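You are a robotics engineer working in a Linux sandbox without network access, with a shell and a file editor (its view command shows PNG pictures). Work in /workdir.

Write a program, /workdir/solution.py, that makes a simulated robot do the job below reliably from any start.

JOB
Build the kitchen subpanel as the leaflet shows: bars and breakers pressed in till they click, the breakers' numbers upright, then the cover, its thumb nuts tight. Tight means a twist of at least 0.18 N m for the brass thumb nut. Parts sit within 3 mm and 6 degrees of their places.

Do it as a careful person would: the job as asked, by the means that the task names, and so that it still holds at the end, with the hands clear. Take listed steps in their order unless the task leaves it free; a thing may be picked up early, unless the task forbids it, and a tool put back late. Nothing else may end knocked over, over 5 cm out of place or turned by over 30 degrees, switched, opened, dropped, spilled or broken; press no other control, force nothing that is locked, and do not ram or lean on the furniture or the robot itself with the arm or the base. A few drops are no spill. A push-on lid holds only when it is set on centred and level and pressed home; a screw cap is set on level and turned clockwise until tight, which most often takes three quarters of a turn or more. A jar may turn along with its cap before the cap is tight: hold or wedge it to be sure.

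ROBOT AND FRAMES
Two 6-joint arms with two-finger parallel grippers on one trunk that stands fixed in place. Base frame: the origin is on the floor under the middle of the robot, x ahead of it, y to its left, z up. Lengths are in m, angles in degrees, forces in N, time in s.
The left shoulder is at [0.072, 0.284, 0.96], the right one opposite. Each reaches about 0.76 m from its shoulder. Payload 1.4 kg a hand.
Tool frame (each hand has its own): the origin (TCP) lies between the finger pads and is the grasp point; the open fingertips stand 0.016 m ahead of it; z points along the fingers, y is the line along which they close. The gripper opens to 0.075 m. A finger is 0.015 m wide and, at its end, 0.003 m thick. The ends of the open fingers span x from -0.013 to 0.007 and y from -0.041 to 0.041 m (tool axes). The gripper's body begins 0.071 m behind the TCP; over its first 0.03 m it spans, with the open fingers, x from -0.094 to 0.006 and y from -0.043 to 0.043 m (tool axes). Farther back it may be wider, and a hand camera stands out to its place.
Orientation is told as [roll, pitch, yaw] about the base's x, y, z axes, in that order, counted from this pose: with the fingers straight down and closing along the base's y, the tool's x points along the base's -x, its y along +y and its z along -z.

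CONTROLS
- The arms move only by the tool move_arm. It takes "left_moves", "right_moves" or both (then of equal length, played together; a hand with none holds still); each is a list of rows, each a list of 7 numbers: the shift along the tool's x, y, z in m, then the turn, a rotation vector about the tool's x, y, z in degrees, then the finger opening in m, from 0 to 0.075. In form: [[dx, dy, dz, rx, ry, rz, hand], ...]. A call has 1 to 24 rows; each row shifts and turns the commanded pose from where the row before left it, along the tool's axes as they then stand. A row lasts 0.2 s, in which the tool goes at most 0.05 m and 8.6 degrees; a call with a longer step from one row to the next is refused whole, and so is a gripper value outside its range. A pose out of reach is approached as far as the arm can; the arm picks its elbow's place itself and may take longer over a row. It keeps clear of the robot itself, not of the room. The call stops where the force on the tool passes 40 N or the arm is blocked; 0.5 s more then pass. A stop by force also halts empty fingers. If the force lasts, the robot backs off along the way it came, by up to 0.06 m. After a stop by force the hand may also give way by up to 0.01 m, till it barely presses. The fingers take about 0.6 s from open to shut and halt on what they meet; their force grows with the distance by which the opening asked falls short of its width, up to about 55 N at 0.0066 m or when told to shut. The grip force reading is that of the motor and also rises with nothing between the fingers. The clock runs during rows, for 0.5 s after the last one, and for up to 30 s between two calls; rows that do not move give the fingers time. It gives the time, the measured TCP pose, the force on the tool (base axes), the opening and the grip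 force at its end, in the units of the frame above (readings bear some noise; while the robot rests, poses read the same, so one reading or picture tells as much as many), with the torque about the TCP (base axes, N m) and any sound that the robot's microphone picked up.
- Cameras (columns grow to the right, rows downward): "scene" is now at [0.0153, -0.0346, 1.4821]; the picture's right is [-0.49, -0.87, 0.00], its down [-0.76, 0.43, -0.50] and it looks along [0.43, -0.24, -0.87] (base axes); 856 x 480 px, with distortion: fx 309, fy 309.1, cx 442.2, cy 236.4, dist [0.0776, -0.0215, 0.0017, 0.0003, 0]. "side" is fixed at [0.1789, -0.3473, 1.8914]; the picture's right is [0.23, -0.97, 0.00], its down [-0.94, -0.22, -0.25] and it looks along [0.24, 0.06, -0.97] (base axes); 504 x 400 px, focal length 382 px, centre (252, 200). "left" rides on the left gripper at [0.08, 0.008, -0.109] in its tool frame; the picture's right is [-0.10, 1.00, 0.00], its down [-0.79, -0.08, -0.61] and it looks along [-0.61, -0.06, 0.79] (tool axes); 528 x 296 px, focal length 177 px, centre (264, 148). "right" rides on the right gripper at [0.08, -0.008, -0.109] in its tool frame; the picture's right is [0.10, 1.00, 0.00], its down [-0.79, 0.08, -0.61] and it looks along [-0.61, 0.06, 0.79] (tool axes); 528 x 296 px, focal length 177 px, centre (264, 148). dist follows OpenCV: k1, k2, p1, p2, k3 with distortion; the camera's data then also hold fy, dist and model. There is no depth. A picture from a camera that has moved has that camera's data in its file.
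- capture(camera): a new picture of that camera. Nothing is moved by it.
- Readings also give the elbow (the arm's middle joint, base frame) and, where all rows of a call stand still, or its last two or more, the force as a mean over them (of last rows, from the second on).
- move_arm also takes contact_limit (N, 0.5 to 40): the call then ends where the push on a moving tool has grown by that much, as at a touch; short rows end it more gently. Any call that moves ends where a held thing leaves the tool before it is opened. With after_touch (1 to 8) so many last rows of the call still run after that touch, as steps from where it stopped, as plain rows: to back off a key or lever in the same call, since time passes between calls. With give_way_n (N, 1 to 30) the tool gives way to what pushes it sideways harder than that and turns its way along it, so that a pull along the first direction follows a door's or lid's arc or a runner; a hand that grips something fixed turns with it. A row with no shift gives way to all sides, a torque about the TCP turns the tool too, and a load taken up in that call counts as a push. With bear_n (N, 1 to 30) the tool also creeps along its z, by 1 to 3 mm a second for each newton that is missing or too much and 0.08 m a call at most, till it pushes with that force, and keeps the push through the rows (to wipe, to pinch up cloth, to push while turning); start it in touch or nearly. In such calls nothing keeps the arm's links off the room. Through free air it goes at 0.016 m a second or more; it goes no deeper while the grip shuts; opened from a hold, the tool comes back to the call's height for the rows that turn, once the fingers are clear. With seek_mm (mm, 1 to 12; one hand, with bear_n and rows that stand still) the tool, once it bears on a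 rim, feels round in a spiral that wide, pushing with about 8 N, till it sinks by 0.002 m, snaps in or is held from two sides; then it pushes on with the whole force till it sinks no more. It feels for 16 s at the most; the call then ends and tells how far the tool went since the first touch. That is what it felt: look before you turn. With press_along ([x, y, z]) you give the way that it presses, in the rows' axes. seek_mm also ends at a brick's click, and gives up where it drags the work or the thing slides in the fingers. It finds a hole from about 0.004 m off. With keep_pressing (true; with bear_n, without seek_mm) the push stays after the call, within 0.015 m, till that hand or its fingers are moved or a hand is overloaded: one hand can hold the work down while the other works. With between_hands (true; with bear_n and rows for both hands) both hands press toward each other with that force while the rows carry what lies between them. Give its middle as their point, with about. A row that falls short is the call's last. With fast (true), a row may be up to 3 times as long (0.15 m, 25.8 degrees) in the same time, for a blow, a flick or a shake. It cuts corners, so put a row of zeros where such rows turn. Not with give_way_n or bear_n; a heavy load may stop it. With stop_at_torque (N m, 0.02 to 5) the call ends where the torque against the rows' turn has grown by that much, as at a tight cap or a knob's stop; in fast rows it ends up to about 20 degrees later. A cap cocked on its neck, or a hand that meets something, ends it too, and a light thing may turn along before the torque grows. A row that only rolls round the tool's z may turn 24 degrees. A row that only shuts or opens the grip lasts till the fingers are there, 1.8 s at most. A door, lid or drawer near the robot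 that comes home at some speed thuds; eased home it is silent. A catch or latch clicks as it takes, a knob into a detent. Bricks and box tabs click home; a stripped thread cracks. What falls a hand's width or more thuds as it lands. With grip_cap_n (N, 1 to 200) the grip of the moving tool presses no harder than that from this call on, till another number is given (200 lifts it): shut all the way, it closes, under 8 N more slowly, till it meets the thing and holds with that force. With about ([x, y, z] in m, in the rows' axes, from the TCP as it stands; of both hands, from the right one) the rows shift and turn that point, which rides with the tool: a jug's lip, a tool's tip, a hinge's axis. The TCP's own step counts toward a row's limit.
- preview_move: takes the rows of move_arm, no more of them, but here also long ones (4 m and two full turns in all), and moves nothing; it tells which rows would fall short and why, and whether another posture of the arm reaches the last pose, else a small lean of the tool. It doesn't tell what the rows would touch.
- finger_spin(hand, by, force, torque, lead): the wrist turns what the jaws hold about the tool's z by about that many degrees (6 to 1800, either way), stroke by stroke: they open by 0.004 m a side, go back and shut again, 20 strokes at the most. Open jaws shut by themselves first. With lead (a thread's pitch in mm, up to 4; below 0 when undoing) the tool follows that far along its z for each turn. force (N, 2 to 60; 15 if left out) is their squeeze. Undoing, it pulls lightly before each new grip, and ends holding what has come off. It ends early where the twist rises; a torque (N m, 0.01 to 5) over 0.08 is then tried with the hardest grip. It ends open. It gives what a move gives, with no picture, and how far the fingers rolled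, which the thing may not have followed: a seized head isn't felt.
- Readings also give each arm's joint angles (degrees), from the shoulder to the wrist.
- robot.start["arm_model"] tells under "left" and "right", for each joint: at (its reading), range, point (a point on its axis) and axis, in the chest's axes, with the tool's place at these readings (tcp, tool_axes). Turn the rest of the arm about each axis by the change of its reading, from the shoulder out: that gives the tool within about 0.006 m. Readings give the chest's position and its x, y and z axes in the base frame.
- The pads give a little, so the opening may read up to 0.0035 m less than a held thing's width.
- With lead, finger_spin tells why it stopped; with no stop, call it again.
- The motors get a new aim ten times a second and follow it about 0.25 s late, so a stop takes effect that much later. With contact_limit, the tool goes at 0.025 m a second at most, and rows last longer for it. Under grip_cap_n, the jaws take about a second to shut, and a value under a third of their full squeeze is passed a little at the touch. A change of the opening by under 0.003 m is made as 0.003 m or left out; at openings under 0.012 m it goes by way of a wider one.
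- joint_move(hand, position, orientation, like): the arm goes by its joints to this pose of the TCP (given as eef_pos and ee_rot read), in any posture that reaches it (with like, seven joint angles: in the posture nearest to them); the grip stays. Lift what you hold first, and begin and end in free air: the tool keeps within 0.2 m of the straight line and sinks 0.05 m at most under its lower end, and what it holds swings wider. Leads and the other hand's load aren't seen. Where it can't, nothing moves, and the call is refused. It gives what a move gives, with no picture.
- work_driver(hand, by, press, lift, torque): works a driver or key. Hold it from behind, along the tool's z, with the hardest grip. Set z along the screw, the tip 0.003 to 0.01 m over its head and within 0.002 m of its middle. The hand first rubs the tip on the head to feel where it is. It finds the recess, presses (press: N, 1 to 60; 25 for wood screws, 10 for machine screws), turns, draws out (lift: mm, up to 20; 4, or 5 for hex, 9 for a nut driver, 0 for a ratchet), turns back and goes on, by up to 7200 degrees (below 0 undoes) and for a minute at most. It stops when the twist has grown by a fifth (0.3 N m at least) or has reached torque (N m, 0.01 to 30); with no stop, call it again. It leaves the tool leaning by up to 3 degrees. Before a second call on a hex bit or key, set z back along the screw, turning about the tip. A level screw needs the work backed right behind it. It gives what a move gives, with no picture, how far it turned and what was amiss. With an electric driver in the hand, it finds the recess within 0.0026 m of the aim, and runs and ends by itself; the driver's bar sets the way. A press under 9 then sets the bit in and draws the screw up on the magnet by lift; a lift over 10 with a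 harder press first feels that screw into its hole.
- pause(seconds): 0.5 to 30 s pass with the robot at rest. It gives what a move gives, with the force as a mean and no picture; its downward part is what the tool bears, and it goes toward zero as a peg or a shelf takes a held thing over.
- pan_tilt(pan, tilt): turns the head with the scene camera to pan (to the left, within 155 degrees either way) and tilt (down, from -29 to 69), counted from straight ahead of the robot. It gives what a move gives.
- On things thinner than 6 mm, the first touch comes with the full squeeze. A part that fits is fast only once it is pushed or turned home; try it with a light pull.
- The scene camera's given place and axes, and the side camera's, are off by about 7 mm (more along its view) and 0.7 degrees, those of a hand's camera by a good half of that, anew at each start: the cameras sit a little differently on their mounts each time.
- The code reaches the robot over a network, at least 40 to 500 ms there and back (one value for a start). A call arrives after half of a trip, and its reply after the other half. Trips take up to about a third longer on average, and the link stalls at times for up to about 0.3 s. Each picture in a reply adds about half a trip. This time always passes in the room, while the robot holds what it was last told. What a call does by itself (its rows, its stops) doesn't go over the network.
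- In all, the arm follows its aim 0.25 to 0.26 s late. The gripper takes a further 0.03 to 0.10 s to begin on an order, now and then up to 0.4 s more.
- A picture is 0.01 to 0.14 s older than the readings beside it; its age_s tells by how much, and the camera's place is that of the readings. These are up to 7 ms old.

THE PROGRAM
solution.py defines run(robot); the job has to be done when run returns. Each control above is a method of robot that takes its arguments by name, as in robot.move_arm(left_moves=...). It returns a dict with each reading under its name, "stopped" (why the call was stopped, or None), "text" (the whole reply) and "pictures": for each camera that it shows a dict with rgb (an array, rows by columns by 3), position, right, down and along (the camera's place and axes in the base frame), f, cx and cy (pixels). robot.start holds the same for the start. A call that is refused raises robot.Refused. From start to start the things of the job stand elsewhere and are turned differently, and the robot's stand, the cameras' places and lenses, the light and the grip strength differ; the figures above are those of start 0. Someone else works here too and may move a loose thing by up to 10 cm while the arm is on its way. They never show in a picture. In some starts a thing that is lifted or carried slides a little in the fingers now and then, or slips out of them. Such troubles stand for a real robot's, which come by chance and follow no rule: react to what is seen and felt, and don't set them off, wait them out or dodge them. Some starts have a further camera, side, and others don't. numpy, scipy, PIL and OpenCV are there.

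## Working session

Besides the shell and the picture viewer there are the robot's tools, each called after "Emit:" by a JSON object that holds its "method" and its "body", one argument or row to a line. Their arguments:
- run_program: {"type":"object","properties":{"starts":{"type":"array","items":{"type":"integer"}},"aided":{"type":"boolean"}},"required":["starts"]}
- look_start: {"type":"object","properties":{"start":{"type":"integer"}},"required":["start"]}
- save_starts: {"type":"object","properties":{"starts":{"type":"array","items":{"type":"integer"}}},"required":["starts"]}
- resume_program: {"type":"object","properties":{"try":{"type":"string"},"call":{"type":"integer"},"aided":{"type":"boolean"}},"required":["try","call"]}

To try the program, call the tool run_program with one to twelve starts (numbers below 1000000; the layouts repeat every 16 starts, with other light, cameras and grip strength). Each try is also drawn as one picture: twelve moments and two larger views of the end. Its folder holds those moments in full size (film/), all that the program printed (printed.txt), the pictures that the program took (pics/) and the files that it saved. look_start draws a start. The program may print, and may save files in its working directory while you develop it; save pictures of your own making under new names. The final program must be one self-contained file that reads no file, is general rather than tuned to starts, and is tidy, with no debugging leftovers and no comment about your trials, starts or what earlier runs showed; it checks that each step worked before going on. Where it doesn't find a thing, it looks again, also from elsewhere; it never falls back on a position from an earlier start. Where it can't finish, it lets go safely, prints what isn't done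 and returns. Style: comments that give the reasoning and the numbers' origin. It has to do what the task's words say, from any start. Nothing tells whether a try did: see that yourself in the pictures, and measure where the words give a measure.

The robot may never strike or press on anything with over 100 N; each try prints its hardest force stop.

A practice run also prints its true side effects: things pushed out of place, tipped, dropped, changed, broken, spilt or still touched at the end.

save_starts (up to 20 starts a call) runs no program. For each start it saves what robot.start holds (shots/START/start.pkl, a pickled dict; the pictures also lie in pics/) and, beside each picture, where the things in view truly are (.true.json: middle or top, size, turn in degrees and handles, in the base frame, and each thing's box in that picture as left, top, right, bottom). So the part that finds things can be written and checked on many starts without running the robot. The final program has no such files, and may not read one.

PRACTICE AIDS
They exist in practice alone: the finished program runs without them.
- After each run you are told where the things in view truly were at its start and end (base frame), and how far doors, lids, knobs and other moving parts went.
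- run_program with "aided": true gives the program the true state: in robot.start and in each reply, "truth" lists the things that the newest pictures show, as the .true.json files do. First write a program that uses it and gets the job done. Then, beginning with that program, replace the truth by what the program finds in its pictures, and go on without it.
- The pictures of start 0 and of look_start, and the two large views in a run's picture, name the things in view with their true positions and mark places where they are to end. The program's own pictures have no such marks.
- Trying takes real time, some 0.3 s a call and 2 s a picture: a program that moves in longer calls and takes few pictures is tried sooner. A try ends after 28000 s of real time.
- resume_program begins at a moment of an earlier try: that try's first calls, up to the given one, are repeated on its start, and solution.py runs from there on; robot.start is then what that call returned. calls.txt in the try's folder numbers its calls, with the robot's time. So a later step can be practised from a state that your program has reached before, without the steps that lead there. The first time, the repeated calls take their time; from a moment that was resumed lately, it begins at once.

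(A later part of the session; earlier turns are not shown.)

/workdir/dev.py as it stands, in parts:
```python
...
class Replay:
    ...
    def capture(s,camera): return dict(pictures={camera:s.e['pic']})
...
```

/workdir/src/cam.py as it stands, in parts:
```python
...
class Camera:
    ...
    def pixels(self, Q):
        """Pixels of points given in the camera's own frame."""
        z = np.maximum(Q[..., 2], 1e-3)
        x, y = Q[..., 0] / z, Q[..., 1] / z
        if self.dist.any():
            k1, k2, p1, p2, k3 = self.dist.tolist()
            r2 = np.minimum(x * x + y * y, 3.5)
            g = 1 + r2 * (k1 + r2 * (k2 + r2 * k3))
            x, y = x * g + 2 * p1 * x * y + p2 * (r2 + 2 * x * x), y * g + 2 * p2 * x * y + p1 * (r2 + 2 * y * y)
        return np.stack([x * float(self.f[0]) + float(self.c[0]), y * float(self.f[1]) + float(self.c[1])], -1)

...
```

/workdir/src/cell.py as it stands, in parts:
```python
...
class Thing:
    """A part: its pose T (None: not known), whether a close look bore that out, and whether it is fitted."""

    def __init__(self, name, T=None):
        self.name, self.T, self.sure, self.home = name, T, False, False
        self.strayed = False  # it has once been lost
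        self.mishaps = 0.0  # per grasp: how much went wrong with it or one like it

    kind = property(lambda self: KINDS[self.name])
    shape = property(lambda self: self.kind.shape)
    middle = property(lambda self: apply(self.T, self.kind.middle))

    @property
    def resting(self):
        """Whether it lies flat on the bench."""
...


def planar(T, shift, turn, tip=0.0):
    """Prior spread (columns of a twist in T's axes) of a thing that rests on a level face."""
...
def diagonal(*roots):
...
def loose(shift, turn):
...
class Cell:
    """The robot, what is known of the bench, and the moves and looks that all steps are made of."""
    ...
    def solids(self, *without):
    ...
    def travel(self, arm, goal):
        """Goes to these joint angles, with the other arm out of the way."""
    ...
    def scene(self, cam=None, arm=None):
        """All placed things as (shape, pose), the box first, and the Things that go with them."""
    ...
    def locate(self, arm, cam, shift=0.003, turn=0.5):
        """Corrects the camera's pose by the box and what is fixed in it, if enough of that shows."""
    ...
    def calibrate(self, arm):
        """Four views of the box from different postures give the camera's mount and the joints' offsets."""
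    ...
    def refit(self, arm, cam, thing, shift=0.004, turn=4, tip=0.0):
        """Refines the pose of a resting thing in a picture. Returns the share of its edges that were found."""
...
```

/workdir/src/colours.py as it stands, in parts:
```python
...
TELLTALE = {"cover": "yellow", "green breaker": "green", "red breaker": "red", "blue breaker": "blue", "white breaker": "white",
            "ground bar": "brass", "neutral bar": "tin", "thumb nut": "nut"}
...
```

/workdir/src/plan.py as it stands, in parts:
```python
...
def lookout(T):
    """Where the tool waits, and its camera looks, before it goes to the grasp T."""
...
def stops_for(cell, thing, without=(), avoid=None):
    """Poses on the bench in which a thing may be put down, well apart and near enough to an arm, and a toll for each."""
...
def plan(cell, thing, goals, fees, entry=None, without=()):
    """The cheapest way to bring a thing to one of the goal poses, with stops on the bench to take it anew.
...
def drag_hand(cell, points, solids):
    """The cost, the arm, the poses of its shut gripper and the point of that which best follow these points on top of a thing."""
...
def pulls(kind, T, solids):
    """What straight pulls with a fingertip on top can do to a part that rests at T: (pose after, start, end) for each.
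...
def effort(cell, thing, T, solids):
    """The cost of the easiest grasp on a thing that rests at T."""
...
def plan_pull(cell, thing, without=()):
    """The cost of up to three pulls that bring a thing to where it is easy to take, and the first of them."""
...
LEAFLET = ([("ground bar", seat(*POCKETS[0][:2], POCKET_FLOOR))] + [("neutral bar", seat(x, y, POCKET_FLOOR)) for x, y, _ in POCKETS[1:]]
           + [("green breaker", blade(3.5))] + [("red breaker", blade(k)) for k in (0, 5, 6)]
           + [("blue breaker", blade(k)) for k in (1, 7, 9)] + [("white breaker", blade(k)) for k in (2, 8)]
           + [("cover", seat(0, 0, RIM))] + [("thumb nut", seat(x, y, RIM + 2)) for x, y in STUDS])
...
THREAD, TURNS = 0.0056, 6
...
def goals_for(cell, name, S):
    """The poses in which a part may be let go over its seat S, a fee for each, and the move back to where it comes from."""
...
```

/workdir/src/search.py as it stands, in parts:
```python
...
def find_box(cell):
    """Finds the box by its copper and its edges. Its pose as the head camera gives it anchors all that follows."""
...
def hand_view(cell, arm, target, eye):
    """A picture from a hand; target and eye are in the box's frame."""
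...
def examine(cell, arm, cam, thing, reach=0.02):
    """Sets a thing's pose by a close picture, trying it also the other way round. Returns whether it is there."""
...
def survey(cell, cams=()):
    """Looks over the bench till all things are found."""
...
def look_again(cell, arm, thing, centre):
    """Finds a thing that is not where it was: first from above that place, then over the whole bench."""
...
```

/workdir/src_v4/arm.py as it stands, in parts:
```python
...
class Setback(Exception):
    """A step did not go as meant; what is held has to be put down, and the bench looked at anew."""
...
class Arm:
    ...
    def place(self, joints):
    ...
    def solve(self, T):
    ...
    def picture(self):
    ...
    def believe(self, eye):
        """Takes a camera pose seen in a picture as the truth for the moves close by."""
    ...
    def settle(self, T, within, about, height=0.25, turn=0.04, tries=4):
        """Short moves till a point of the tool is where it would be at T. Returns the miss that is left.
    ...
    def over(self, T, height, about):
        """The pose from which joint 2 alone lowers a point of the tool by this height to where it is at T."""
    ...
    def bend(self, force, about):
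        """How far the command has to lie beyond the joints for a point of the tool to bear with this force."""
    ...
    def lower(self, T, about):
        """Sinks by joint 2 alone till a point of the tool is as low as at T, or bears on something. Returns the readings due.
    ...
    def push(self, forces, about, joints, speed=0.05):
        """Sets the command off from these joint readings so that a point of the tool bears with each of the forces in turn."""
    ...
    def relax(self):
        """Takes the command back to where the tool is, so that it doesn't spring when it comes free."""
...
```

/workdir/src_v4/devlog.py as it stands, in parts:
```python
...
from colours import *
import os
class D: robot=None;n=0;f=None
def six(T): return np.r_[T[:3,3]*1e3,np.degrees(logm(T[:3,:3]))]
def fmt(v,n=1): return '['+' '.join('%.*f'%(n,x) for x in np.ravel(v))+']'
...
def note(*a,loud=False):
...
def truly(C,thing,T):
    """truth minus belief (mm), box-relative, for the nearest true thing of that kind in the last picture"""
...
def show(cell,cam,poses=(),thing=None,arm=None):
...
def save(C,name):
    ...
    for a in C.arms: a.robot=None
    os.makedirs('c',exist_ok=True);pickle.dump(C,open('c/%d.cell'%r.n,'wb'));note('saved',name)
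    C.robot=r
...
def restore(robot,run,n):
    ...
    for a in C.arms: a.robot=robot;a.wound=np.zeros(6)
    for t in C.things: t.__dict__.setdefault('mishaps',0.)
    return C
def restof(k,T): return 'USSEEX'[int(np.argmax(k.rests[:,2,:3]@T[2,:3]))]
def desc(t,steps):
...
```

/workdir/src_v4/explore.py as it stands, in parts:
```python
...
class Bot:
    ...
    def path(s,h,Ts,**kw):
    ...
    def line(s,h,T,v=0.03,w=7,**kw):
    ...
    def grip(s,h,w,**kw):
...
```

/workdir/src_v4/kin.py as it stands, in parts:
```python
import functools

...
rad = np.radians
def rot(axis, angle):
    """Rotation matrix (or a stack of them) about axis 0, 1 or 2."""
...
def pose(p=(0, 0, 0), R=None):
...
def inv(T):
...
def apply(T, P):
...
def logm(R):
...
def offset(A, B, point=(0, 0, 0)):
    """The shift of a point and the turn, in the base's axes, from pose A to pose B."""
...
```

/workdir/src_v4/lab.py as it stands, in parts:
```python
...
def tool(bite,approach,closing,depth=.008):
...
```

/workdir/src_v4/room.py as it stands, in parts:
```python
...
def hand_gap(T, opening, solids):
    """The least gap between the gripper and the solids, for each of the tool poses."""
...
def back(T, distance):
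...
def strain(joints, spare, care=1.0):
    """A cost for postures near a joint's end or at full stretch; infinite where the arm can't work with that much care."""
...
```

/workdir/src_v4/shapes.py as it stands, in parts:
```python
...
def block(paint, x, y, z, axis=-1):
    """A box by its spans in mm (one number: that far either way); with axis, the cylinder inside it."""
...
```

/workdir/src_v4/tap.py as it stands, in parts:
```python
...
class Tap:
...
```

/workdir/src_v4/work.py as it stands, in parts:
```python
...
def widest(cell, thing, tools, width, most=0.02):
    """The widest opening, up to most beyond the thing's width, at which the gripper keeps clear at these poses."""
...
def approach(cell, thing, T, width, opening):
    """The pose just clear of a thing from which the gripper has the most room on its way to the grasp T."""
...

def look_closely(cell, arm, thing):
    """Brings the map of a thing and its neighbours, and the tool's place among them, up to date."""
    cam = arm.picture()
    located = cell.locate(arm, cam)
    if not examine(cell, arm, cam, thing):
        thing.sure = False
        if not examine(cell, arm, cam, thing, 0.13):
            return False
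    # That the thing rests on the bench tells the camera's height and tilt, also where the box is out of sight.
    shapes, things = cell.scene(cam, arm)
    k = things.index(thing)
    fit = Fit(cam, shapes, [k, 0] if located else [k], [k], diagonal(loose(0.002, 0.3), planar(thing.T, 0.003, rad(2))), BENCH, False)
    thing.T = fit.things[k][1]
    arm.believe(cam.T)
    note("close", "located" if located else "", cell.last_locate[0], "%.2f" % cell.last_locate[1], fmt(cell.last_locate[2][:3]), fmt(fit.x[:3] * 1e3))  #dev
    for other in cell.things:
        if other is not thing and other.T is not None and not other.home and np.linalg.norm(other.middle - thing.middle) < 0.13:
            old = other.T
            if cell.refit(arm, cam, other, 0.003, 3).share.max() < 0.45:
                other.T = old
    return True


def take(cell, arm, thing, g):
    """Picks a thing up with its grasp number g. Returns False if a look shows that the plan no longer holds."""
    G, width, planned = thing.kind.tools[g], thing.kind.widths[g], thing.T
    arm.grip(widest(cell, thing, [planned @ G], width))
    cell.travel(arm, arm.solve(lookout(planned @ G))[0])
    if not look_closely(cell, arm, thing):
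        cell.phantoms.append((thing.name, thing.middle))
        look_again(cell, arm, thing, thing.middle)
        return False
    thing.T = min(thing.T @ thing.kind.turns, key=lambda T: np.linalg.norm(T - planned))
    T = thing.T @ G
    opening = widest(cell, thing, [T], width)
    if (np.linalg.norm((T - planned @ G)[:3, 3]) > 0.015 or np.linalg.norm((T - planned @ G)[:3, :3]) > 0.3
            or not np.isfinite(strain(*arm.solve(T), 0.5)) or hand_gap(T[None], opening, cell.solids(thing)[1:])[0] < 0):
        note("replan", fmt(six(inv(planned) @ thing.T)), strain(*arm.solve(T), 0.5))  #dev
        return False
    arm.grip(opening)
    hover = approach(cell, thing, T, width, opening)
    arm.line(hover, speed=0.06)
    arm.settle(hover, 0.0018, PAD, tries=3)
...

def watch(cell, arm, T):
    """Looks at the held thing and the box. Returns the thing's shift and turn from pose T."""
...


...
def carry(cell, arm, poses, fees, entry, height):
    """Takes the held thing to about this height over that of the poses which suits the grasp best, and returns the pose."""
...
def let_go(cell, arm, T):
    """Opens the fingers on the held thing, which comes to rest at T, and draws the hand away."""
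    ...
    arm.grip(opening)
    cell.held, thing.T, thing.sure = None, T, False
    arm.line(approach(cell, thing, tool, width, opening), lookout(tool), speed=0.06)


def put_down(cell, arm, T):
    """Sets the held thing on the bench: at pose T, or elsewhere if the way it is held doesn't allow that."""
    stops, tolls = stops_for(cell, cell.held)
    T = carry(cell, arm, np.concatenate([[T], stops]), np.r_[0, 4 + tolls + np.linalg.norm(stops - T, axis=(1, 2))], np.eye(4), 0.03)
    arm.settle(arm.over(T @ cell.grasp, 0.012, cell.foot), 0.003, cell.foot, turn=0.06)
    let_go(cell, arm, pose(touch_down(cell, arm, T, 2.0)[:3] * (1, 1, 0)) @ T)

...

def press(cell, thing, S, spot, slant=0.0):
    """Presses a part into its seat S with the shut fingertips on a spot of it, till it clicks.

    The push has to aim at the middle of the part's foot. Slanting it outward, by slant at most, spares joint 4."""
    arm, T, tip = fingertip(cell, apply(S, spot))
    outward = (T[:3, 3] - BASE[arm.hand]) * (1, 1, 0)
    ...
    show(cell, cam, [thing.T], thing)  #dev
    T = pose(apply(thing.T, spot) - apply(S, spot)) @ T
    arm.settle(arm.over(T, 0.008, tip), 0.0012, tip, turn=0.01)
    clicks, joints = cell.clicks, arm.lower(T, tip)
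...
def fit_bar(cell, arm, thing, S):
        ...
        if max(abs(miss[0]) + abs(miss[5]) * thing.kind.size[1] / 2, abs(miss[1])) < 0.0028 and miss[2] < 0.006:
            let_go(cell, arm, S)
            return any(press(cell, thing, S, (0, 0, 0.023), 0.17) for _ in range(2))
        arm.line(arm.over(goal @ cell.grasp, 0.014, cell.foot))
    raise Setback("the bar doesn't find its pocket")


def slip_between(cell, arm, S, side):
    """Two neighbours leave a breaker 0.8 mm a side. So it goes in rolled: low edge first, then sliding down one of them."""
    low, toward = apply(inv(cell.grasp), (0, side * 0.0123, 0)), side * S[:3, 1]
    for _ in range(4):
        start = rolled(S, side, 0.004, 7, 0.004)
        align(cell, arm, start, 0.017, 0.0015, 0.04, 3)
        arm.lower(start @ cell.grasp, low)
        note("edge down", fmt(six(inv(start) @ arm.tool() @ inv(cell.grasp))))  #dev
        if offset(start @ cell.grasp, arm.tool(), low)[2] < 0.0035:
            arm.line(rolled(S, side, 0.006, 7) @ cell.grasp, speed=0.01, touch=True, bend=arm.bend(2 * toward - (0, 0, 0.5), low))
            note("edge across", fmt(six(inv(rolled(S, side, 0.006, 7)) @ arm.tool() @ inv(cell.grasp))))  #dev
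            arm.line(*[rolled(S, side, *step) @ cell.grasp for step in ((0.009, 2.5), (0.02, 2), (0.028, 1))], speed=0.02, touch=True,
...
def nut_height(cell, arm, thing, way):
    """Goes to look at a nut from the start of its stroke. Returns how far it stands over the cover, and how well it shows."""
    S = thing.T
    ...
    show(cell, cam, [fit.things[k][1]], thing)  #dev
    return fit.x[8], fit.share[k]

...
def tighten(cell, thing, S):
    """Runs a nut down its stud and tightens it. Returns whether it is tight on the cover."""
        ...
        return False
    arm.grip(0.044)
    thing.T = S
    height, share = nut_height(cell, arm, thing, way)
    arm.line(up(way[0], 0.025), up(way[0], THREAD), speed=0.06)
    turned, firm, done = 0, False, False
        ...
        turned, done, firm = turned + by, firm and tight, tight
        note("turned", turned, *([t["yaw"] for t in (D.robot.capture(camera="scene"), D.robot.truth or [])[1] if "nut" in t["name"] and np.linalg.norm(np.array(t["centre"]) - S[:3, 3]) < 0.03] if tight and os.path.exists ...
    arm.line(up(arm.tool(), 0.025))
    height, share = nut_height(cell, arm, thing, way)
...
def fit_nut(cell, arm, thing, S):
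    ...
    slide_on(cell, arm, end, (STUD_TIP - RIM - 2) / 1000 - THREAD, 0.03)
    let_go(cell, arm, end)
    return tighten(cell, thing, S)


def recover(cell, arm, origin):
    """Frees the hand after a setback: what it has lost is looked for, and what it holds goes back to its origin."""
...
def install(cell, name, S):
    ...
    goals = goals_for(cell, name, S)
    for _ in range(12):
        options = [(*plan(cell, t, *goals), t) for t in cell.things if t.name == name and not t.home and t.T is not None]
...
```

```bash
cd /workdir; python - <<'E'
def sub(f,a,b,n=1):
    s=open('src/'+f).read();assert s.count(a)>=1,(f,a);open('src/'+f,'w').write(s.replace(a,b) if n==0 else s.replace(a,b,n))
sub('cam.py','''        if self.dist.any():
            xy = cv2''','''        if self.dist.any() and xy.size:
            xy = cv2''')
s=open('src/work.py').read()
a=s.index('def look_closely');b=s.index('def watch')
s=s[:a]+'''def look_closely(cell, arm, thing):
    """Brings the map of a thing and its neighbours, and the tool's place among them, up to date.

    If the thing isn't there, it is looked for elsewhere, and the answer is False."""
    cam = arm.picture()
    located = cell.locate(arm, cam)
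    if not examine(cell, arm, cam, thing) and not examine(cell, arm, cam, thing, 0.13):
        cell.phantoms.append((thing.name, thing.middle))
        look_again(cell, arm, thing, thing.middle)
        return False
    if thing.resting:
        # That the thing rests on the bench tells the camera's height and tilt, also where the box is out of sight.
        shapes, things = cell.scene(cam, arm)
        k = things.index(thing)
        fit = Fit(cam, shapes, [k, 0] if located else [k], [k], diagonal(loose(0.002, 0.3), planar(thing.T, 0.003, rad(2))), BENCH, False)
        thing.T = fit.things[k][1]
        arm.believe(cam.T)
        note("close", "located" if located else "", cell.last_locate[0], "%.2f" % cell.last_locate[1], fmt(cell.last_locate[2][:3]), fmt(fit.x[:3] * 1e3))  #dev
    for other in cell.things:
        if other is not thing and other.T is not None and not other.home and np.linalg.norm(other.middle - thing.middle) < 0.13:
            old = other.T
            if cell.refit(arm, cam, other, 0.003, 3).share.max() < 0.45:
                other.T = old
    return True


def moved(A, B):
    """Whether two poses differ by more than a plan's slack."""
    return np.linalg.norm((A - B)[:3, 3]) > 0.015 or np.linalg.norm((A - B)[:3, :3]) > 0.3


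def take(cell, arm, thing, g):
    """Picks a thing up with its grasp number g. Returns False if a look shows that the plan no longer holds."""
    G, width, planned = thing.kind.tools[g], thing.kind.widths[g], thing.T
    arm.grip(widest(cell, thing, [planned @ G], width))
    cell.travel(arm, arm.solve(lookout(planned @ G))[0])
    if not look_closely(cell, arm, thing):
        return False
    thing.T = min(thing.T @ thing.kind.turns, key=lambda T: np.linalg.norm(T - planned))
    T = thing.T @ G
    opening = widest(cell, thing, [T], width)
    if moved(T, planned @ G) or not np.isfinite(strain(*arm.solve(T), 0.5)) or hand_gap(T[None], opening, cell.solids(thing)[1:])[0] < 0:
        note("replan", fmt(six(inv(planned) @ thing.T)), strain(*arm.solve(T), 0.5))  #dev
        thing.blame(g, 0.2)
        return False
    arm.grip(opening)
    hover = approach(cell, thing, T, width, opening)
    arm.line(hover, speed=0.06)
    arm.settle(hover, 0.0018, PAD, tries=3)
    thing.sure = False
    arm.line(T, speed=0.04)
    if arm.settle(T, 0.0018, PAD, 0.8) < 0.005:
        arm.grip(0)
    note("gripped", fmt(six(inv(T) @ arm.tool())), "w %.1f of %.1f, open %.0f" % (arm.width * 1e3, width * 1e3, opening * 1e3), fmt((hover - T)[:3, 3] * 1e3, 0))  #dev
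    # The pads give by up to 3.5 mm.
    if not -0.005 < arm.width - width < 0.002:
        arm.grip(opening)
        arm.line(hover, lookout(T))
        raise Setback("the fingers missed")
    # The pads have turned and pushed the thing's faces into line with their own.
    off = inv(T) @ arm.tool()
    cell.held, cell.origin, arm.load = thing, thing.T if thing.resting else None, arm.width
    cell.grasp = cell.anchor = G @ pose(off[:3, 3] * (1, 0, 1), rot(1, logm(off[:3, :3])[1]))
    arm.line(up(arm.tool(), 0.03))
    return True


def drag(cell, thing, after, start, end):
    """Draws a thing over the bench with the shut fingertips on its top, from start to end, towards the pose after."""
    planned = thing.T
    cost, arm, tools, tip = drag_hand(cell, np.linspace(start, end, 3), cell.solids(thing))
    note("drag", thing.name, "%.1f" % cost, arm.hand, fmt(start[:2] * 1e3, 0), fmt((end - start)[:2] * 1e3, 0))  #dev
    arm.grip(0)
    cell.travel(arm, arm.solve(lookout(tools[0]))[0])
    if not look_closely(cell, arm, thing):
        return
    thing.T = min(thing.T @ thing.kind.turns, key=lambda T: np.linalg.norm(T - planned))
    if moved(thing.T, planned):
        return
    shift = pose(apply(thing.T @ inv(planned), start) - start)
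    tools, thing.sure = shift @ tools, False
    # Pads grip better than the bench does, so a few newtons take the thing along; a two-pole breaker slips at 3 N.
    force, way = 6 if "green" in thing.name else 4, (end - start) / np.linalg.norm(end - start)
    arm.settle(arm.over(tools[0], 0.008, tip), 0.002, tip, turn=0.01)
    arm.push((0, 0, -force), tip, arm.lower(tools[0], tip))
    arm.line(*tools[1:], speed=0.04, touch=True, bend=arm.bend(force * (0.5 * way - (0, 0, 1)), tip))
    thing.T = shift @ after
    arm.relax()
    arm.line(up(arm.tool(), 0.02), lookout(arm.tool()))
    look_closely(cell, arm, thing)


'''+s[b:]
s=s.replace('''    arm.grip(opening)
    cell.held, thing.T, thing.sure = None, T, False
''','''    cell.held, thing.T, thing.sure = None, T, False
    arm.grip(opening)
''')
s=s.replace('''    """Sets the held thing on the bench: at pose T, or elsewhere if the way it is held doesn't allow that."""
    stops, tolls = stops_for(cell, cell.held)
    T = carry(cell, arm, np.concatenate([[T], stops]), np.r_[0, 4 + tolls + np.linalg.norm(stops - T, axis=(1, 2))], np.eye(4), 0.03)
''','''    """Sets the held thing on the bench: at pose T, or elsewhere if there is none or the way it is held doesn't allow that."""
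    stops, tolls = stops_for(cell, cell.held)
    if T is not None:
        stops, tolls = np.concatenate([[T], stops]), np.r_[0, 4 + tolls + np.linalg.norm(stops - T, axis=(1, 2))]
    T = carry(cell, arm, stops, tolls, np.eye(4), 0.03)
''')
s=s.replace('''            let_go(cell, arm, S)
            return any(press(cell, thing, S, (0, 0, 0.023), 0.17) for _ in range(2))''','''            return let_go(cell, arm, S)''')
s=s.replace('''            let_go(cell, arm, S)
            return any(press(cell, thing, S, (0.003, 0, 0.0603)) for _ in range(2))''','''            return let_go(cell, arm, S)''')
s=s.replace('''    let_go(cell, arm, S)
    return True


def best_stroke''','''    let_go(cell, arm, S)


def check_cover(cell, thing, S):
    """Looks from both sides whether the cover lies on the box's rim."""
    misses = []
    for arm, y in zip(cell.arms, (0.1, -0.1)):
        for cam in hand_view(cell, arm, (-0.03, y, 0.06), (-0.2, y, 0.2)):
            thing.T = S
            if cell.locate(arm, cam) and cell.refit(arm, cam, thing, 0.002, 1, 2).share.max() > 0.4:
                misses.append(np.linalg.norm(offset(S, thing.T, (-0.03, y, 0))[:3]))
            note("cover", fmt(six(inv(S) @ thing.T)), fmt(cell.last_locate[3:], 2), misses, truly(cell, thing, thing.T))  #dev
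            show(cell, cam, [thing.T], thing)  #dev
    return np.mean(misses or 1) < 0.003


def best_stroke''')
s=s.replace('''    let_go(cell, arm, end)
    return tighten(cell, thing, S)
''','''    let_go(cell, arm, end)
''')
s=s.replace('''def press(cell, thing, S, spot, slant=0.0):
    """Presses a part into its seat S with the shut fingertips on a spot of it, till it clicks.

    The push has to aim at the middle of the part's foot. Slanting it outward, by slant at most, spares joint 4."""
''','''def press(cell, thing, S):
    """Presses a part into its seat S with the shut fingertips on its top. Returns whether it clicked.

    The push has to aim at the middle of the part's foot. On a bar it may slant outward by 10 degrees, which spares joint 4."""
    spot, slant = ((0, 0, 0.023), 0.17) if "bar" in thing.name else ((0.003, 0, 0.0603), 0.0)
''')
s=s.replace('''    T = pose(apply(thing.T, spot) - apply(S, spot)) @ T
''','''    if fit.share.max() < 0.25 or np.linalg.norm(offset(S, thing.T, spot)[:3]) > 0.008:
        return False
    T = pose(apply(thing.T, spot) - apply(S, spot)) @ T
''')
s=s.replace('''    arm.grip(0.044)
    thing.T = S
    height, share = nut_height(cell, arm, thing, way)
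''','''    arm.grip(0.044)
    thing.T = S
    before = nut_height(cell, arm, thing, way)
''').replace('''    height, share = nut_height(cell, arm, thing, way)
    return done and height < 0.0025''','''    # A nut that binds early stands high. The height seen is off by up to 3 mm, but by the same before and after.
    after = nut_height(cell, arm, thing, way)
    return done and (turned > 180 * TURNS or after < 0.0025 or before - after > 0.003)''').replace("    return fit.x[8], fit.share[k]","    return fit.x[8]").replace("Returns how far it stands over the cover, and how well it shows.","Returns how far it stands over the cover.")
s=s.replace('''        note("turned", turned, *([t["yaw"] for t in (D.robot.capture(camera="scene"), D.robot.truth or [])[1] if "nut" in t["name"] and np.linalg.norm(np.array(t["centre"]) - S[:3, 3]) < 0.03] if tight and os.path.exists("/workdir/yaw") else []))  #dev
''','''    note("turned", turned, done)  #dev
''')
a=s.index('def recover')
s=s[:a]+'''# For each sort of part: how it is brought onto its seat, and how it is made fast there.
METHODS = dict(bar=(fit_bar, press), breaker=(fit_breaker, press), cover=(fit_cover, check_cover), nut=(fit_nut, tighten))


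def transfer(cell, thing, steps, S):
    """Carries out a plan's first step. If that is also its last, and there is a seat S, the thing goes onto that."""
    note("plan", thing.name, desc(thing, steps))  #dev
    arm, g, thing.T, goal = steps[0]
    try:
        if take(cell, arm, thing, g):
            if len(steps) > 1 or S is None:
                put_down(cell, arm, goal)
            else:
                METHODS[thing.name.split()[-1]][0](cell, arm, thing, S)
    except Setback:
        thing.blame(g, 1.5)
        raise


def next_move(cell, things, goals, S=None, spared=()):
    """The move that best helps one of the things towards the goal poses, as a function to call; None if there is none."""
    cost, steps, thing = min(((*plan(cell, t, *goals), t) for t in things), key=lambda option: option[0])
    hardship = effort(cell, thing, thing.T, cell.solids(thing)) if steps else np.inf
    note("next", thing.name, "%.1f %.1f" % (cost, hardship))  #dev
    # A thing that is hard to grasp where it lies is first pulled to a better place.
    for t in [thing] * (hardship > 4) if steps else things:
        cost, pull = plan_pull(cell, t) if t.resting and t.name != "cover" else (np.inf, None)
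        if cost < hardship:
            return functools.partial(drag, cell, t, *pull)
    if steps:
        return functools.partial(transfer, cell, thing, steps, S)
    # Where neither works, it is hemmed in: that neighbour goes whose absence, with that of the nearer ones, frees it.
    for t in things if len(spared) < 2 else ():
        others = [o for o in cell.things if o.T is not None and not o.home and o is not t and o not in spared and o.name != "cover"]
        others = sorted(others, key=lambda o: np.linalg.norm(o.middle - t.middle))[:5]
        for k, other in enumerate(others):
            if plan(cell, t, *goals, without=others[:k + 1])[1] or t.resting and plan_pull(cell, t, others[:k + 1])[1]:
                move = next_move(cell, [other], (*stops_for(cell, other, avoid=t.middle), None), spared=(*spared, t))
                if move:
                    return move
    return None


def recover(cell):
    """Frees the hand after a setback: what it has lost is looked for, and what it holds is put back."""
    arm, thing = cell.arm, cell.held
    lost = thing and arm.width < arm.load - 0.004
    if lost:
        cell.held, thing.T, thing.strayed, arm.load = None, None, True, 0.0
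    arm.relax()
    where = arm.tool()
    arm.line(up(where, 0.04), speed=0.06)
    if lost:
        look_again(cell, arm, thing, where[:3, 3])
    elif thing:
        put_down(cell, arm, cell.origin)


def on_seat(thing, S):
    """Whether a thing stands on the seat S, or up its stud, give or take what a picture from afar leaves open."""
    miss = min((offset(S, T) for T in thing.T @ thing.kind.turns), key=lambda miss: np.linalg.norm(miss[3:]))
    return np.linalg.norm(miss / (0.005, 0.005, 0.009, 0.15, 0.15, 0.2)) < 1


def install(cell, name, S):
    """Brings a part of this name to its seat S and makes it fast, deciding anew after every move. Returns whether that worked."""
    troubled, failures = False, 0
    for _ in range(30):
        try:
            if troubled:
                recover(cell)
            troubled = False
            save(cell, name)  #dev
            things = [t for t in cell.things if t.name == name and not t.home and t.T is not None]
            thing = next((t for t in things if on_seat(t, S)), None)
            # After three vain tries a part is taken out and set in afresh, but a nut is never pulled at.
            if thing and (failures % 4 < 3 or "nut" in name):
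                failures += 1
                if METHODS[name.split()[-1]][1](cell, thing, S):
                    thing.T, thing.home = S, True
                    return True
                note("NOT FAST", name, loud=True)  #dev
                look_again(cell, cell.arm, thing, S[:3, 3])
            elif move := things and next_move(cell, things, goals_for(cell, name, S), S):
                failures += bool(thing)
                move()
            else:
                note("NO MOVE", name, len(things), loud=True)  #dev
                failures += 3
                for t in things:
                    t.T, t.mishaps = None, 0.0
                survey(cell)
        except Setback as setback:
            note("SETBACK", name, setback, loud=True)  #dev
            troubled = True
        if failures > 8 and not troubled:
            break
    return False


def begin(cell):
    """Finds the box, calibrates both arms on it and finds the parts. Returns whether there is a box."""
    cell.things = [Thing(name) for name in TELLTALE for part, _ in LEAFLET if part == name]
    cams = [find_box(cell)]
    if cell.box is not None:
        for arm in cell.arms:
            cams += cell.calibrate(arm)
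        survey(cell, cams)
    return cell.box is not None


def stand_down(cell):
    """Puts down what a hand may still hold, and takes both hands away."""
    for step in (recover, recover, *[functools.partial(Cell.park, arm=arm) for arm in cell.arms * 2]):
        if cell.held or step is not recover:
            with contextlib.suppress(Setback):
                step(cell)


def run(robot):
    cv2.setNumThreads(1)
    cell, left = Cell(robot), list(LEAFLET)
    try:
        if begin(cell):
            while left and install(cell, left[0][0], cell.box @ left[0][1]):
                left.pop(0)
    except Setback as setback:
        print("Stopped:", setback)
    stand_down(cell)
    print("Not done: " + ", ".join(name for name, _ in left) if left else "The subpanel is built.")
'''
open('src/work.py','w').write(s)
sub('kin.py','import functools','import contextlib\nimport functools')
sub('cell.py','''    @property
    def resting''','''    def blame(self, g, amount):
        """Makes grasp number g dearer, and those within some 30 degrees and 2 cm of it."""
        tools = self.kind.tools[:, :3] / (1, 1, 1, 0.03)
        self.mishaps = self.mishaps + amount * np.exp(-2 * ((tools - tools[g]) ** 2).sum((1, 2)))

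    @property
    def resting''')
sub('devlog.py',"for t in C.things: t.__dict__.setdefault('mishaps',0.)","for t in C.things: t.__dict__.setdefault('mishaps',0.);t.__dict__.setdefault('strayed',False)\n    C.__dict__.setdefault('arm',C.arms[0]);C.__dict__.setdefault('origin',None)")
sub('devlog.py',"note('saved',name)","note('saved',name,'cpu %.0f rss %d'%(time.process_time(),resource.getrusage(0).ru_maxrss/1024))")
sub('devlog.py',"import os","import os,time,resource")
E
cat > sol_main.py <<'E'
import sys,os,pickle,traceback
os.environ['OPENBLAS_NUM_THREADS']='1'
sys.path[:0]=['/workdir/src','/workdir']
from work import *
from tap import Tap
import json
def run(robot):
    cv2.setNumThreads(1)
    cfg=json.load(open('/workdir/cfg.json'))
    D.robot=robot=Tap(robot)
    try:
        if robot.start['t']>0: C=restore(robot,*cfg['resume'])
        else:
            C=Cell(robot);begin(C)
            note('missing',[t.name for t in C.things if t.T is None])
        bad=0
        for k in cfg['seats']:
            name,S=LEAFLET[k]
            if any(t.home and np.linalg.norm((t.T-C.box@S)[:3,3])<.005 for t in C.things): continue
            if k==12 and bad: break
            if not install(C,name,C.box@S):
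                note(k,name,'FAILED',loud=True);bad+=1
                if C.held: stand_down(C)
                if bad>=cfg.get('stop',1) or k==12: break
        stand_down(C);note('end',bad,loud=True)
    except Exception: note(traceback.format_exc()[-600:],loud=True)
    save(C,'end')
E
cp sol_main.py solution.py
cat > tplan.py <<'E'
import sys,time,os;os.environ['OPENBLAS_NUM_THREADS']='1';sys.path[:0]=['/workdir/src']
import dev,pickle
from work import *
import work
def load(s):
    C=pickle.load(open(f'data/{s}.det','rb'))
    for a in C.arms: a.bias[:]=0;a.fix=np.eye(4)
    for t in C.things: t.mishaps=0.;t.strayed=False
    C.phantoms=[];C.arm=C.arms[0]
    return C
if __name__=='__main__':
 work.note=lambda *a,**k:None
 lo,hi=map(int,sys.argv[1].split(':'))
 for s in (sys.argv[2:]):
    C=load(s);t0=time.time();out=[];n=0
    for k,(name,S) in enumerate(LEAFLET[:hi]):
        S=C.box@S
        for it in range(8):
            cand=[t for t in C.things if t.name==name and not t.home and t.T is not None]
            if not cand: break
            t=cand[0]
            if k<lo: break
            m=next_move(C,cand,goals_for(C,name,S),S)
            if m is None: out.append('NONE %s %s %s'%(name,restof(t.kind,t.T),fmt(apply(inv(C.box),t.middle)[:2]*1e3,0)));break
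            u=m.args[1]
            if m.func is drag: out.append('pull %s%s'%(u.name,fmt((m.args[4]-m.args[3])[:2]*1e3,0)));u.T=m.args[2]
            elif m.args[3] is None: out.append('clear %s for %s'%(u.name,name));u.T=m.args[2][0][3];n+=1
            else: t=u;n+=len(m.args[2]);break
        if cand: t.T,t.home=S,True
    print(s,'%.0fs'%(time.time()-t0),n,out,flush=True)
E
(python tplan.py 0:17 0 1 2 3 4 5 6 > o1 2>&1 &  python tplan.py 0:17 7 8 9 10 11 12 13 14 > o2 2>&1; wait); cat o1 o2
```

```text
Traceback (most recent call last):
  File "/workdir/tplan.py", line 23, in <module>
    m=next_move(C,cand,goals_for(C,name,S),S)
  File "/workdir/src/work.py", line 447, in next_move
    for t in [thing] * (hardship > 4) if steps else things:
             ~~~~~~~~^~~~~~~~~~~~~~~~
TypeError: can't multiply sequence by non-int of type 'numpy.bool'
Traceback (most recent call last):
  File "/workdir/tplan.py", line 23, in <module>
    m=next_move(C,cand,goals_for(C,name,S),S)
  File "/workdir/src/work.py", line 447, in next_move
    for t in [thing] * (hardship > 4) if steps else things:
             ~~~~~~~~^~~~~~~~~~~~~~~~
TypeError: can't multiply sequence by non-int of type 'numpy.bool'
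```

```bash
cd /workdir; python - <<'E'
s=open('src/work.py').read()
s=s.replace("    for t in [thing] * (hardship > 4) if steps else things:\n","    for t in things if not steps else [thing] if hardship > 4 else []:\n")
open('src/work.py','w').write(s)
E
(timeout 560 python tplan.py 0:17 0 1 2 3 4 5 6 > o1 2>&1 &  timeout 560 python tplan.py 0:17 7 8 9 10 11 12 13 14 > o2 2>&1; wait); cat o1 o2
```

```text
0 17s 28 ['pull neutral bar[-15 26]', 'pull neutral bar[-15 -26]', 'pull blue breaker[0 30]', 'NONE thumb nut U [145 -106]']
1 15s 32 ['pull green breaker[37 -65]', 'pull green breaker[-23 -39]']
2 13s 30 ['pull red breaker[0 -45]', 'pull red breaker[0 30]', 'pull red breaker[-26 15]']
3 13s 33 ['pull neutral bar[-45 -78]', 'pull neutral bar[-23 -39]', 'pull red breaker[15 0]', 'pull blue breaker[-78 45]']
4 9s 27 ['pull green breaker[-30 -52]']
5 19s 31 ['pull blue breaker[-60 0]', 'clear blue breaker for red breaker', 'pull red breaker[-83 -143]']
6 12s 31 ['pull blue breaker[-45 -78]', 'pull white breaker[0 -30]']
7 15s 31 ['pull neutral bar[0 30]', 'pull neutral bar[-30 -52]', 'pull red breaker[0 -15]', 'pull white breaker[7 13]', 'pull white breaker[13 8]']
8 15s 31 ['NONE neutral bar S [158 -62]', 'pull red breaker[-15 26]', 'pull red breaker[-15 26]']
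9 18s 33 ['pull neutral bar[0 180]', 'pull neutral bar[0 165]', 'pull neutral bar[-13 -7]']
10 18s 33 ['pull green breaker[-52 -30]', 'pull red breaker[0 -180]', 'pull red breaker[-90 0]', 'pull red breaker[-65 37]', 'pull red breaker[0 45]', 'pull blue breaker[7 -13]']
11 19s 28 ['clear green breaker for ground bar', 'pull ground bar[-13 -8]', 'pull ground bar[0 -105]', 'pull ground bar[-105 0]', 'pull red breaker[30 -52]']
12 10s 28 []
13 14s 31 ['pull green breaker[-78 -45]', 'pull green breaker[0 -45]', 'pull white breaker[-78 -45]']
14 9s 33 ['pull thumb nut[-13 -8]']
```

```bash
cd /workdir; python top.py 0 8 9; python - <<'E'
import json,glob
for s in (0,8):
    seen={}
    for f in glob.glob(f'shots/{s}/pics/*.true.json')+glob.glob(f'shots/{s}/*.true.json'):
        d=json.load(open(f));d=d if isinstance(d,list) else d.get('things',d)
        for t in d:
            if 'nut' in t['name'] or 'bar' in t['name']: seen[t['name']]=[round(x*1000) for x in t.get('centre',t.get('top'))],t.get('yaw'),t.get('tilt')
    print(s,seen)
E
```

```text
0 {'short neutral bar': ([423, -206, 742], -86.0, 0), 'long brass ground bar': ([358, -111, 737], -171.0, 90), 'brass thumb nut': ([693, -303, 738], -153.0, 0)}
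8 {'short neutral bar': ([757, -113, 737], -71.0, 90), 'long brass ground bar': ([413, 53, 737], -102.0, 90), 'brass thumb nut': ([479, -22, 738], -47.0, 0)}
```

View /workdir/v/a.png

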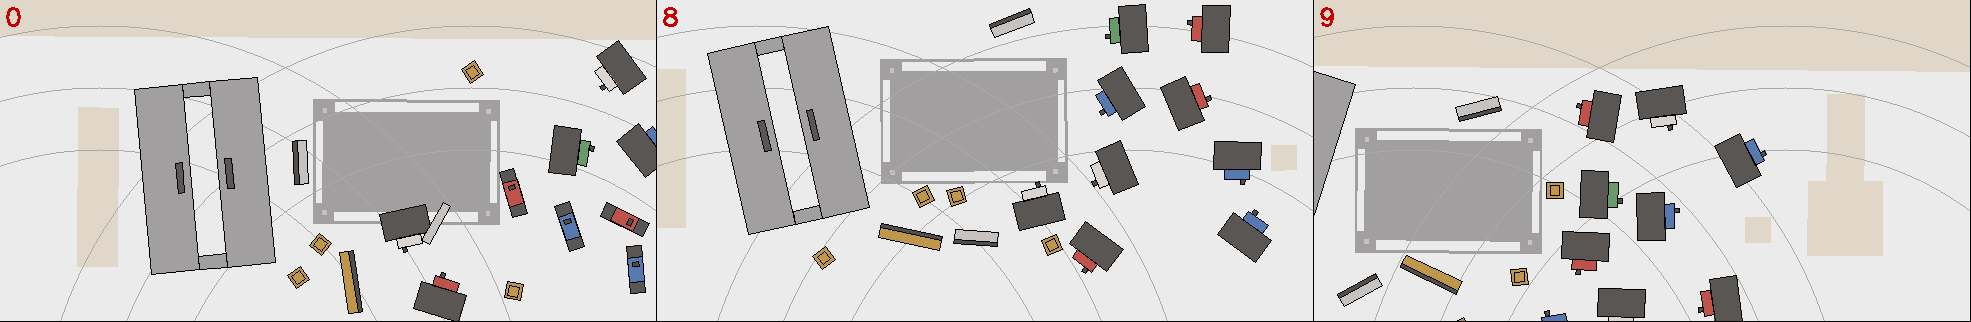

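```bash
cd /workdir; cat > t1.py <<'E'
from tplan import *
rng=np.random.default_rng(0)
def best(C,t,P,opening=0.):
    out=[]
    for arm in C.arms:
        x=np.c_[rng.uniform(-1.4,1.4,6000),rng.uniform(0,1.4,6000),rng.uniform(-3.1,3.1,6000)]
        for it in range(6):
            R=rot(2,np.arctan2(*(P-BASE[arm.hand])[1::-1])+x[:,0])@rot(1,-x[:,1])@rot(2,x[:,2])@DOWN
            low=FINGERS[((R@FINGERS[:,:3].T)[:,2]-FINGERS[:,3]).argmin(1)];tips=low[:,:3]-low[:,3:4]*R[:,2]
            T=pose(P-(R@tips[...,None])[...,0],R);q,sp=arm.solve(T)
            mg=np.minimum(q-LOW,HIGH-q).min(1);gap=hand_gap(T,0.,C.solids(t)[1:]);sc=np.minimum(np.minimum(sp,gap),mg*.08)
            o=np.argsort(-sc)[:30];k=o[0];res=(sc[k]*1e3,arm.hand,fmt(np.degrees(x[k]),0),fmt(np.degrees(q[k]),0),'sp %.0f gap %.0f tipz %.0f'%(sp[k]*1e3,gap[k]*1e3,tips[k,2]*1e3))
            x=np.repeat(x[o],40,0)+rng.normal(size=(1200,3))*.1*.6**it
        out.append(res)
    return max(out)
C=load(8);t=max((t for t in C.things if t.name=='neutral bar'),key=lambda t:t.middle[0]);print(C.box[:2,3],t.middle)
for s in (-.033,-.025,0,.025,.033):
  for w in (-.008,.008):
    P=apply(t.T,t.kind.middle+(0,s,w));P[2]=BENCH+.014;print(fmt(P*1e3,0),best(C,t,P))
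C=load(0);t=max((t for t in C.things if t.name=='thumb nut'),key=lambda t:t.middle[0]);P=t.middle.copy();P[2]=BENCH+.015
print(best(C,t,P),len(pulls(t.kind,t.T,C.solids(t))),effort(C,t,t.T,C.solids(t)),drag_hand(C,np.array([P]*3),C.solids(t))[0])
for k,(n,S) in enumerate(LEAFLET[:13]):
    u=[u for u in C.things if u.name==n and not u.home][0];u.T,u.home=C.box@S,True
print(best(C,t,P),len(pulls(t.kind,t.T,C.solids(t))),effort(C,t,t.T,C.solids(t)),drag_hand(C,np.array([P]*3),C.solids(t))[0])
E
python t1.py
```

```text
[ 0.6053 -0.0503] [ 0.7632 -0.1119  0.737 ]
[759 -78 744] (np.float64(-6.726155988872051), 'right', '[-27 58 -72]', '[20 87 -56 -85 -25 -89]', 'sp 8 gap -7 tipz 15')
[744 -84 744] (np.float64(-4.799504764378071), 'right', '[-33 51 -69]', '[21 91 -71 -65 -27 -94]', 'sp 1 gap -5 tipz 15')
[762 -86 744] (np.float64(-6.6824961725421295), 'right', '[1 56 -50]', '[13 95 -76 -75 3 -48]', 'sp -7 gap -7 tipz 15')
[747 -91 744] (np.float64(-5.741027183830738), 'right', '[-7 53 77]', '[23 91 -66 -77 -10 70]', 'sp 2 gap -6 tipz 15')
[771 -109 744] (np.float64(-4.808776667740489), 'right', '[-11 56 -51]', '[14 95 -76 -74 -8 -56]', 'sp -5 gap -5 tipz 15')
[756 -115 744] (np.float64(-6.969648413360119), 'right', '[-35 55 -57]', '[19 94 -76 -66 -32 -82]', 'sp -1 gap -7 tipz 15')
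[780 -132 744] (np.float64(-3.7009669467806816), 'right', '[4 56 66]', '[16 96 -76 -76 1 66]', 'sp -4 gap -4 tipz 15')
[765 -138 744] (np.float64(-6.656753830611706), 'right', '[14 55 20]', '[11 93 -76 -71 13 29]', 'sp -7 gap -7 tipz 15')
[782 -140 744] (np.float64(-4.294389054597336), 'right', '[4 55 72]', '[16 96 -76 -75 1 72]', 'sp -4 gap -4 tipz 15')
[767 -146 744] (np.float64(-5.796691402792931), 'right', '[8 54 28]', '[13 93 -76 -71 7 32]', 'sp -5 gap -6 tipz 15')
(np.float64(11.327759362757206), 'right', '[-1 33 1]', '[-0 75 -52 -57 -1 -0]', 'sp 11 gap 11 tipz 16') 85 inf 0.3665191429188092
(np.float64(5.3181638941168785), 'right', '[28 35 6]', '[-3 78 -58 -51 17 32]', 'sp 6 gap 5 tipz 16') 86 inf inf
```

```bash
cd /workdir; python - <<'E'
s=open('src/work.py').read()
s=s.replace('''def recover(cell):''','''def choose(cell, name, S):
    """The next move for a part of this name and its seat S, or None."""
    loose = [t for t in cell.things if t.T is not None and not t.home]
    # What lies behind the box is fetched out first: to get at it, the hand's camera has to dip into the empty box.
    bench, _, *fixed = cell.solids(*loose)
    built = [block("steel", 100, 150, (0, STUD_TIP + 5))], cell.box
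    for t in loose:
        if t.name != name and apply(inv(cell.box), t.middle)[0] > 0.1:
            if effort(cell, t, t.T, [bench, built, *fixed]) > effort(cell, t, t.T, [bench, *fixed]) + 4:
                if move := next_move(cell, [t], (*stops_for(cell, t), None)):
                    return move
    things = [t for t in loose if t.name == name]
    return next_move(cell, things, goals_for(cell, name, S), S) if things else None


def recover(cell):''')
s=s.replace("elif move := things and next_move(cell, things, goals_for(cell, name, S), S):","elif move := choose(cell, name, S):")
open('src/work.py','w').write(s)
s=open('tplan.py').read()
s=s.replace("m=next_move(C,cand,goals_for(C,name,S),S)","m=choose(C,name,S)").replace("range(8)","range(12)")
open('tplan.py','w').write(s)
E
(timeout 560 python tplan.py 0:17 0 1 2 3 4 5 6 > o1 2>&1 &  timeout 560 python tplan.py 0:17 7 9 10 11 12 13 14 > o2 2>&1; wait); cat o1 o2 | sed 's/ breaker//g'
```

```text
0 18s 29 ['clear green for ground bar', 'pull thumb nut[0 -75]', 'pull neutral bar[-15 26]', 'pull neutral bar[-15 -26]', 'pull blue[0 30]']
1 14s 32 ['pull green[37 -65]', 'pull green[-23 -39]']
2 12s 30 ['pull red[0 -45]', 'pull red[0 30]', 'pull red[-26 15]']
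3 11s 33 ['pull neutral bar[-45 -78]', 'pull neutral bar[-23 -39]', 'pull red[15 0]', 'pull blue[-78 45]']
4 10s 27 ['pull green[-30 -52]']
5 19s 31 ['pull blue[-60 0]', 'clear blue for ground bar', 'pull red[-83 -143]']
6 21s 32 ['clear green for ground bar', 'pull white[-156 -90]', 'pull red[-150 0]', 'pull blue[-130 -75]']
7 16s 31 ['pull neutral bar[0 30]', 'pull neutral bar[-30 -52]', 'pull red[0 -15]', 'pull white[7 13]', 'pull white[13 8]']
9 17s 33 ['pull neutral bar[0 180]', 'pull neutral bar[0 165]', 'pull neutral bar[-13 -7]']
10 18s 33 ['pull green[-52 -30]', 'pull red[0 -180]', 'pull red[-90 0]', 'pull red[-65 37]', 'pull red[0 45]', 'pull blue[7 -13]']
11 19s 28 ['clear green for ground bar', 'pull ground bar[-13 -8]', 'pull ground bar[0 -105]', 'pull ground bar[-105 0]', 'pull red[30 -52]']
12 10s 28 []
13 15s 31 ['pull green[-78 -45]', 'pull green[0 -45]', 'pull white[-78 -45]']
14 9s 33 ['pull thumb nut[-13 -8]']
```

```bash
cd /workdir; python - <<'E'
import subprocess,resource
subprocess.run('python tplan.py 0:17 6'.split());print(resource.getrusage(resource.RUSAGE_CHILDREN).ru_maxrss/1024)
E
echo '{"seats":[0,1,2,3,4,5,6,7,8,9,10,11,12,13,14,15,16],"stop":3}' > cfg.json
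```

```text
6 22s 32 ['clear green breaker for ground bar', 'pull white breaker[-156 -90]', 'pull red breaker[-150 0]', 'pull blue breaker[-130 -75]']
192.35546875
```

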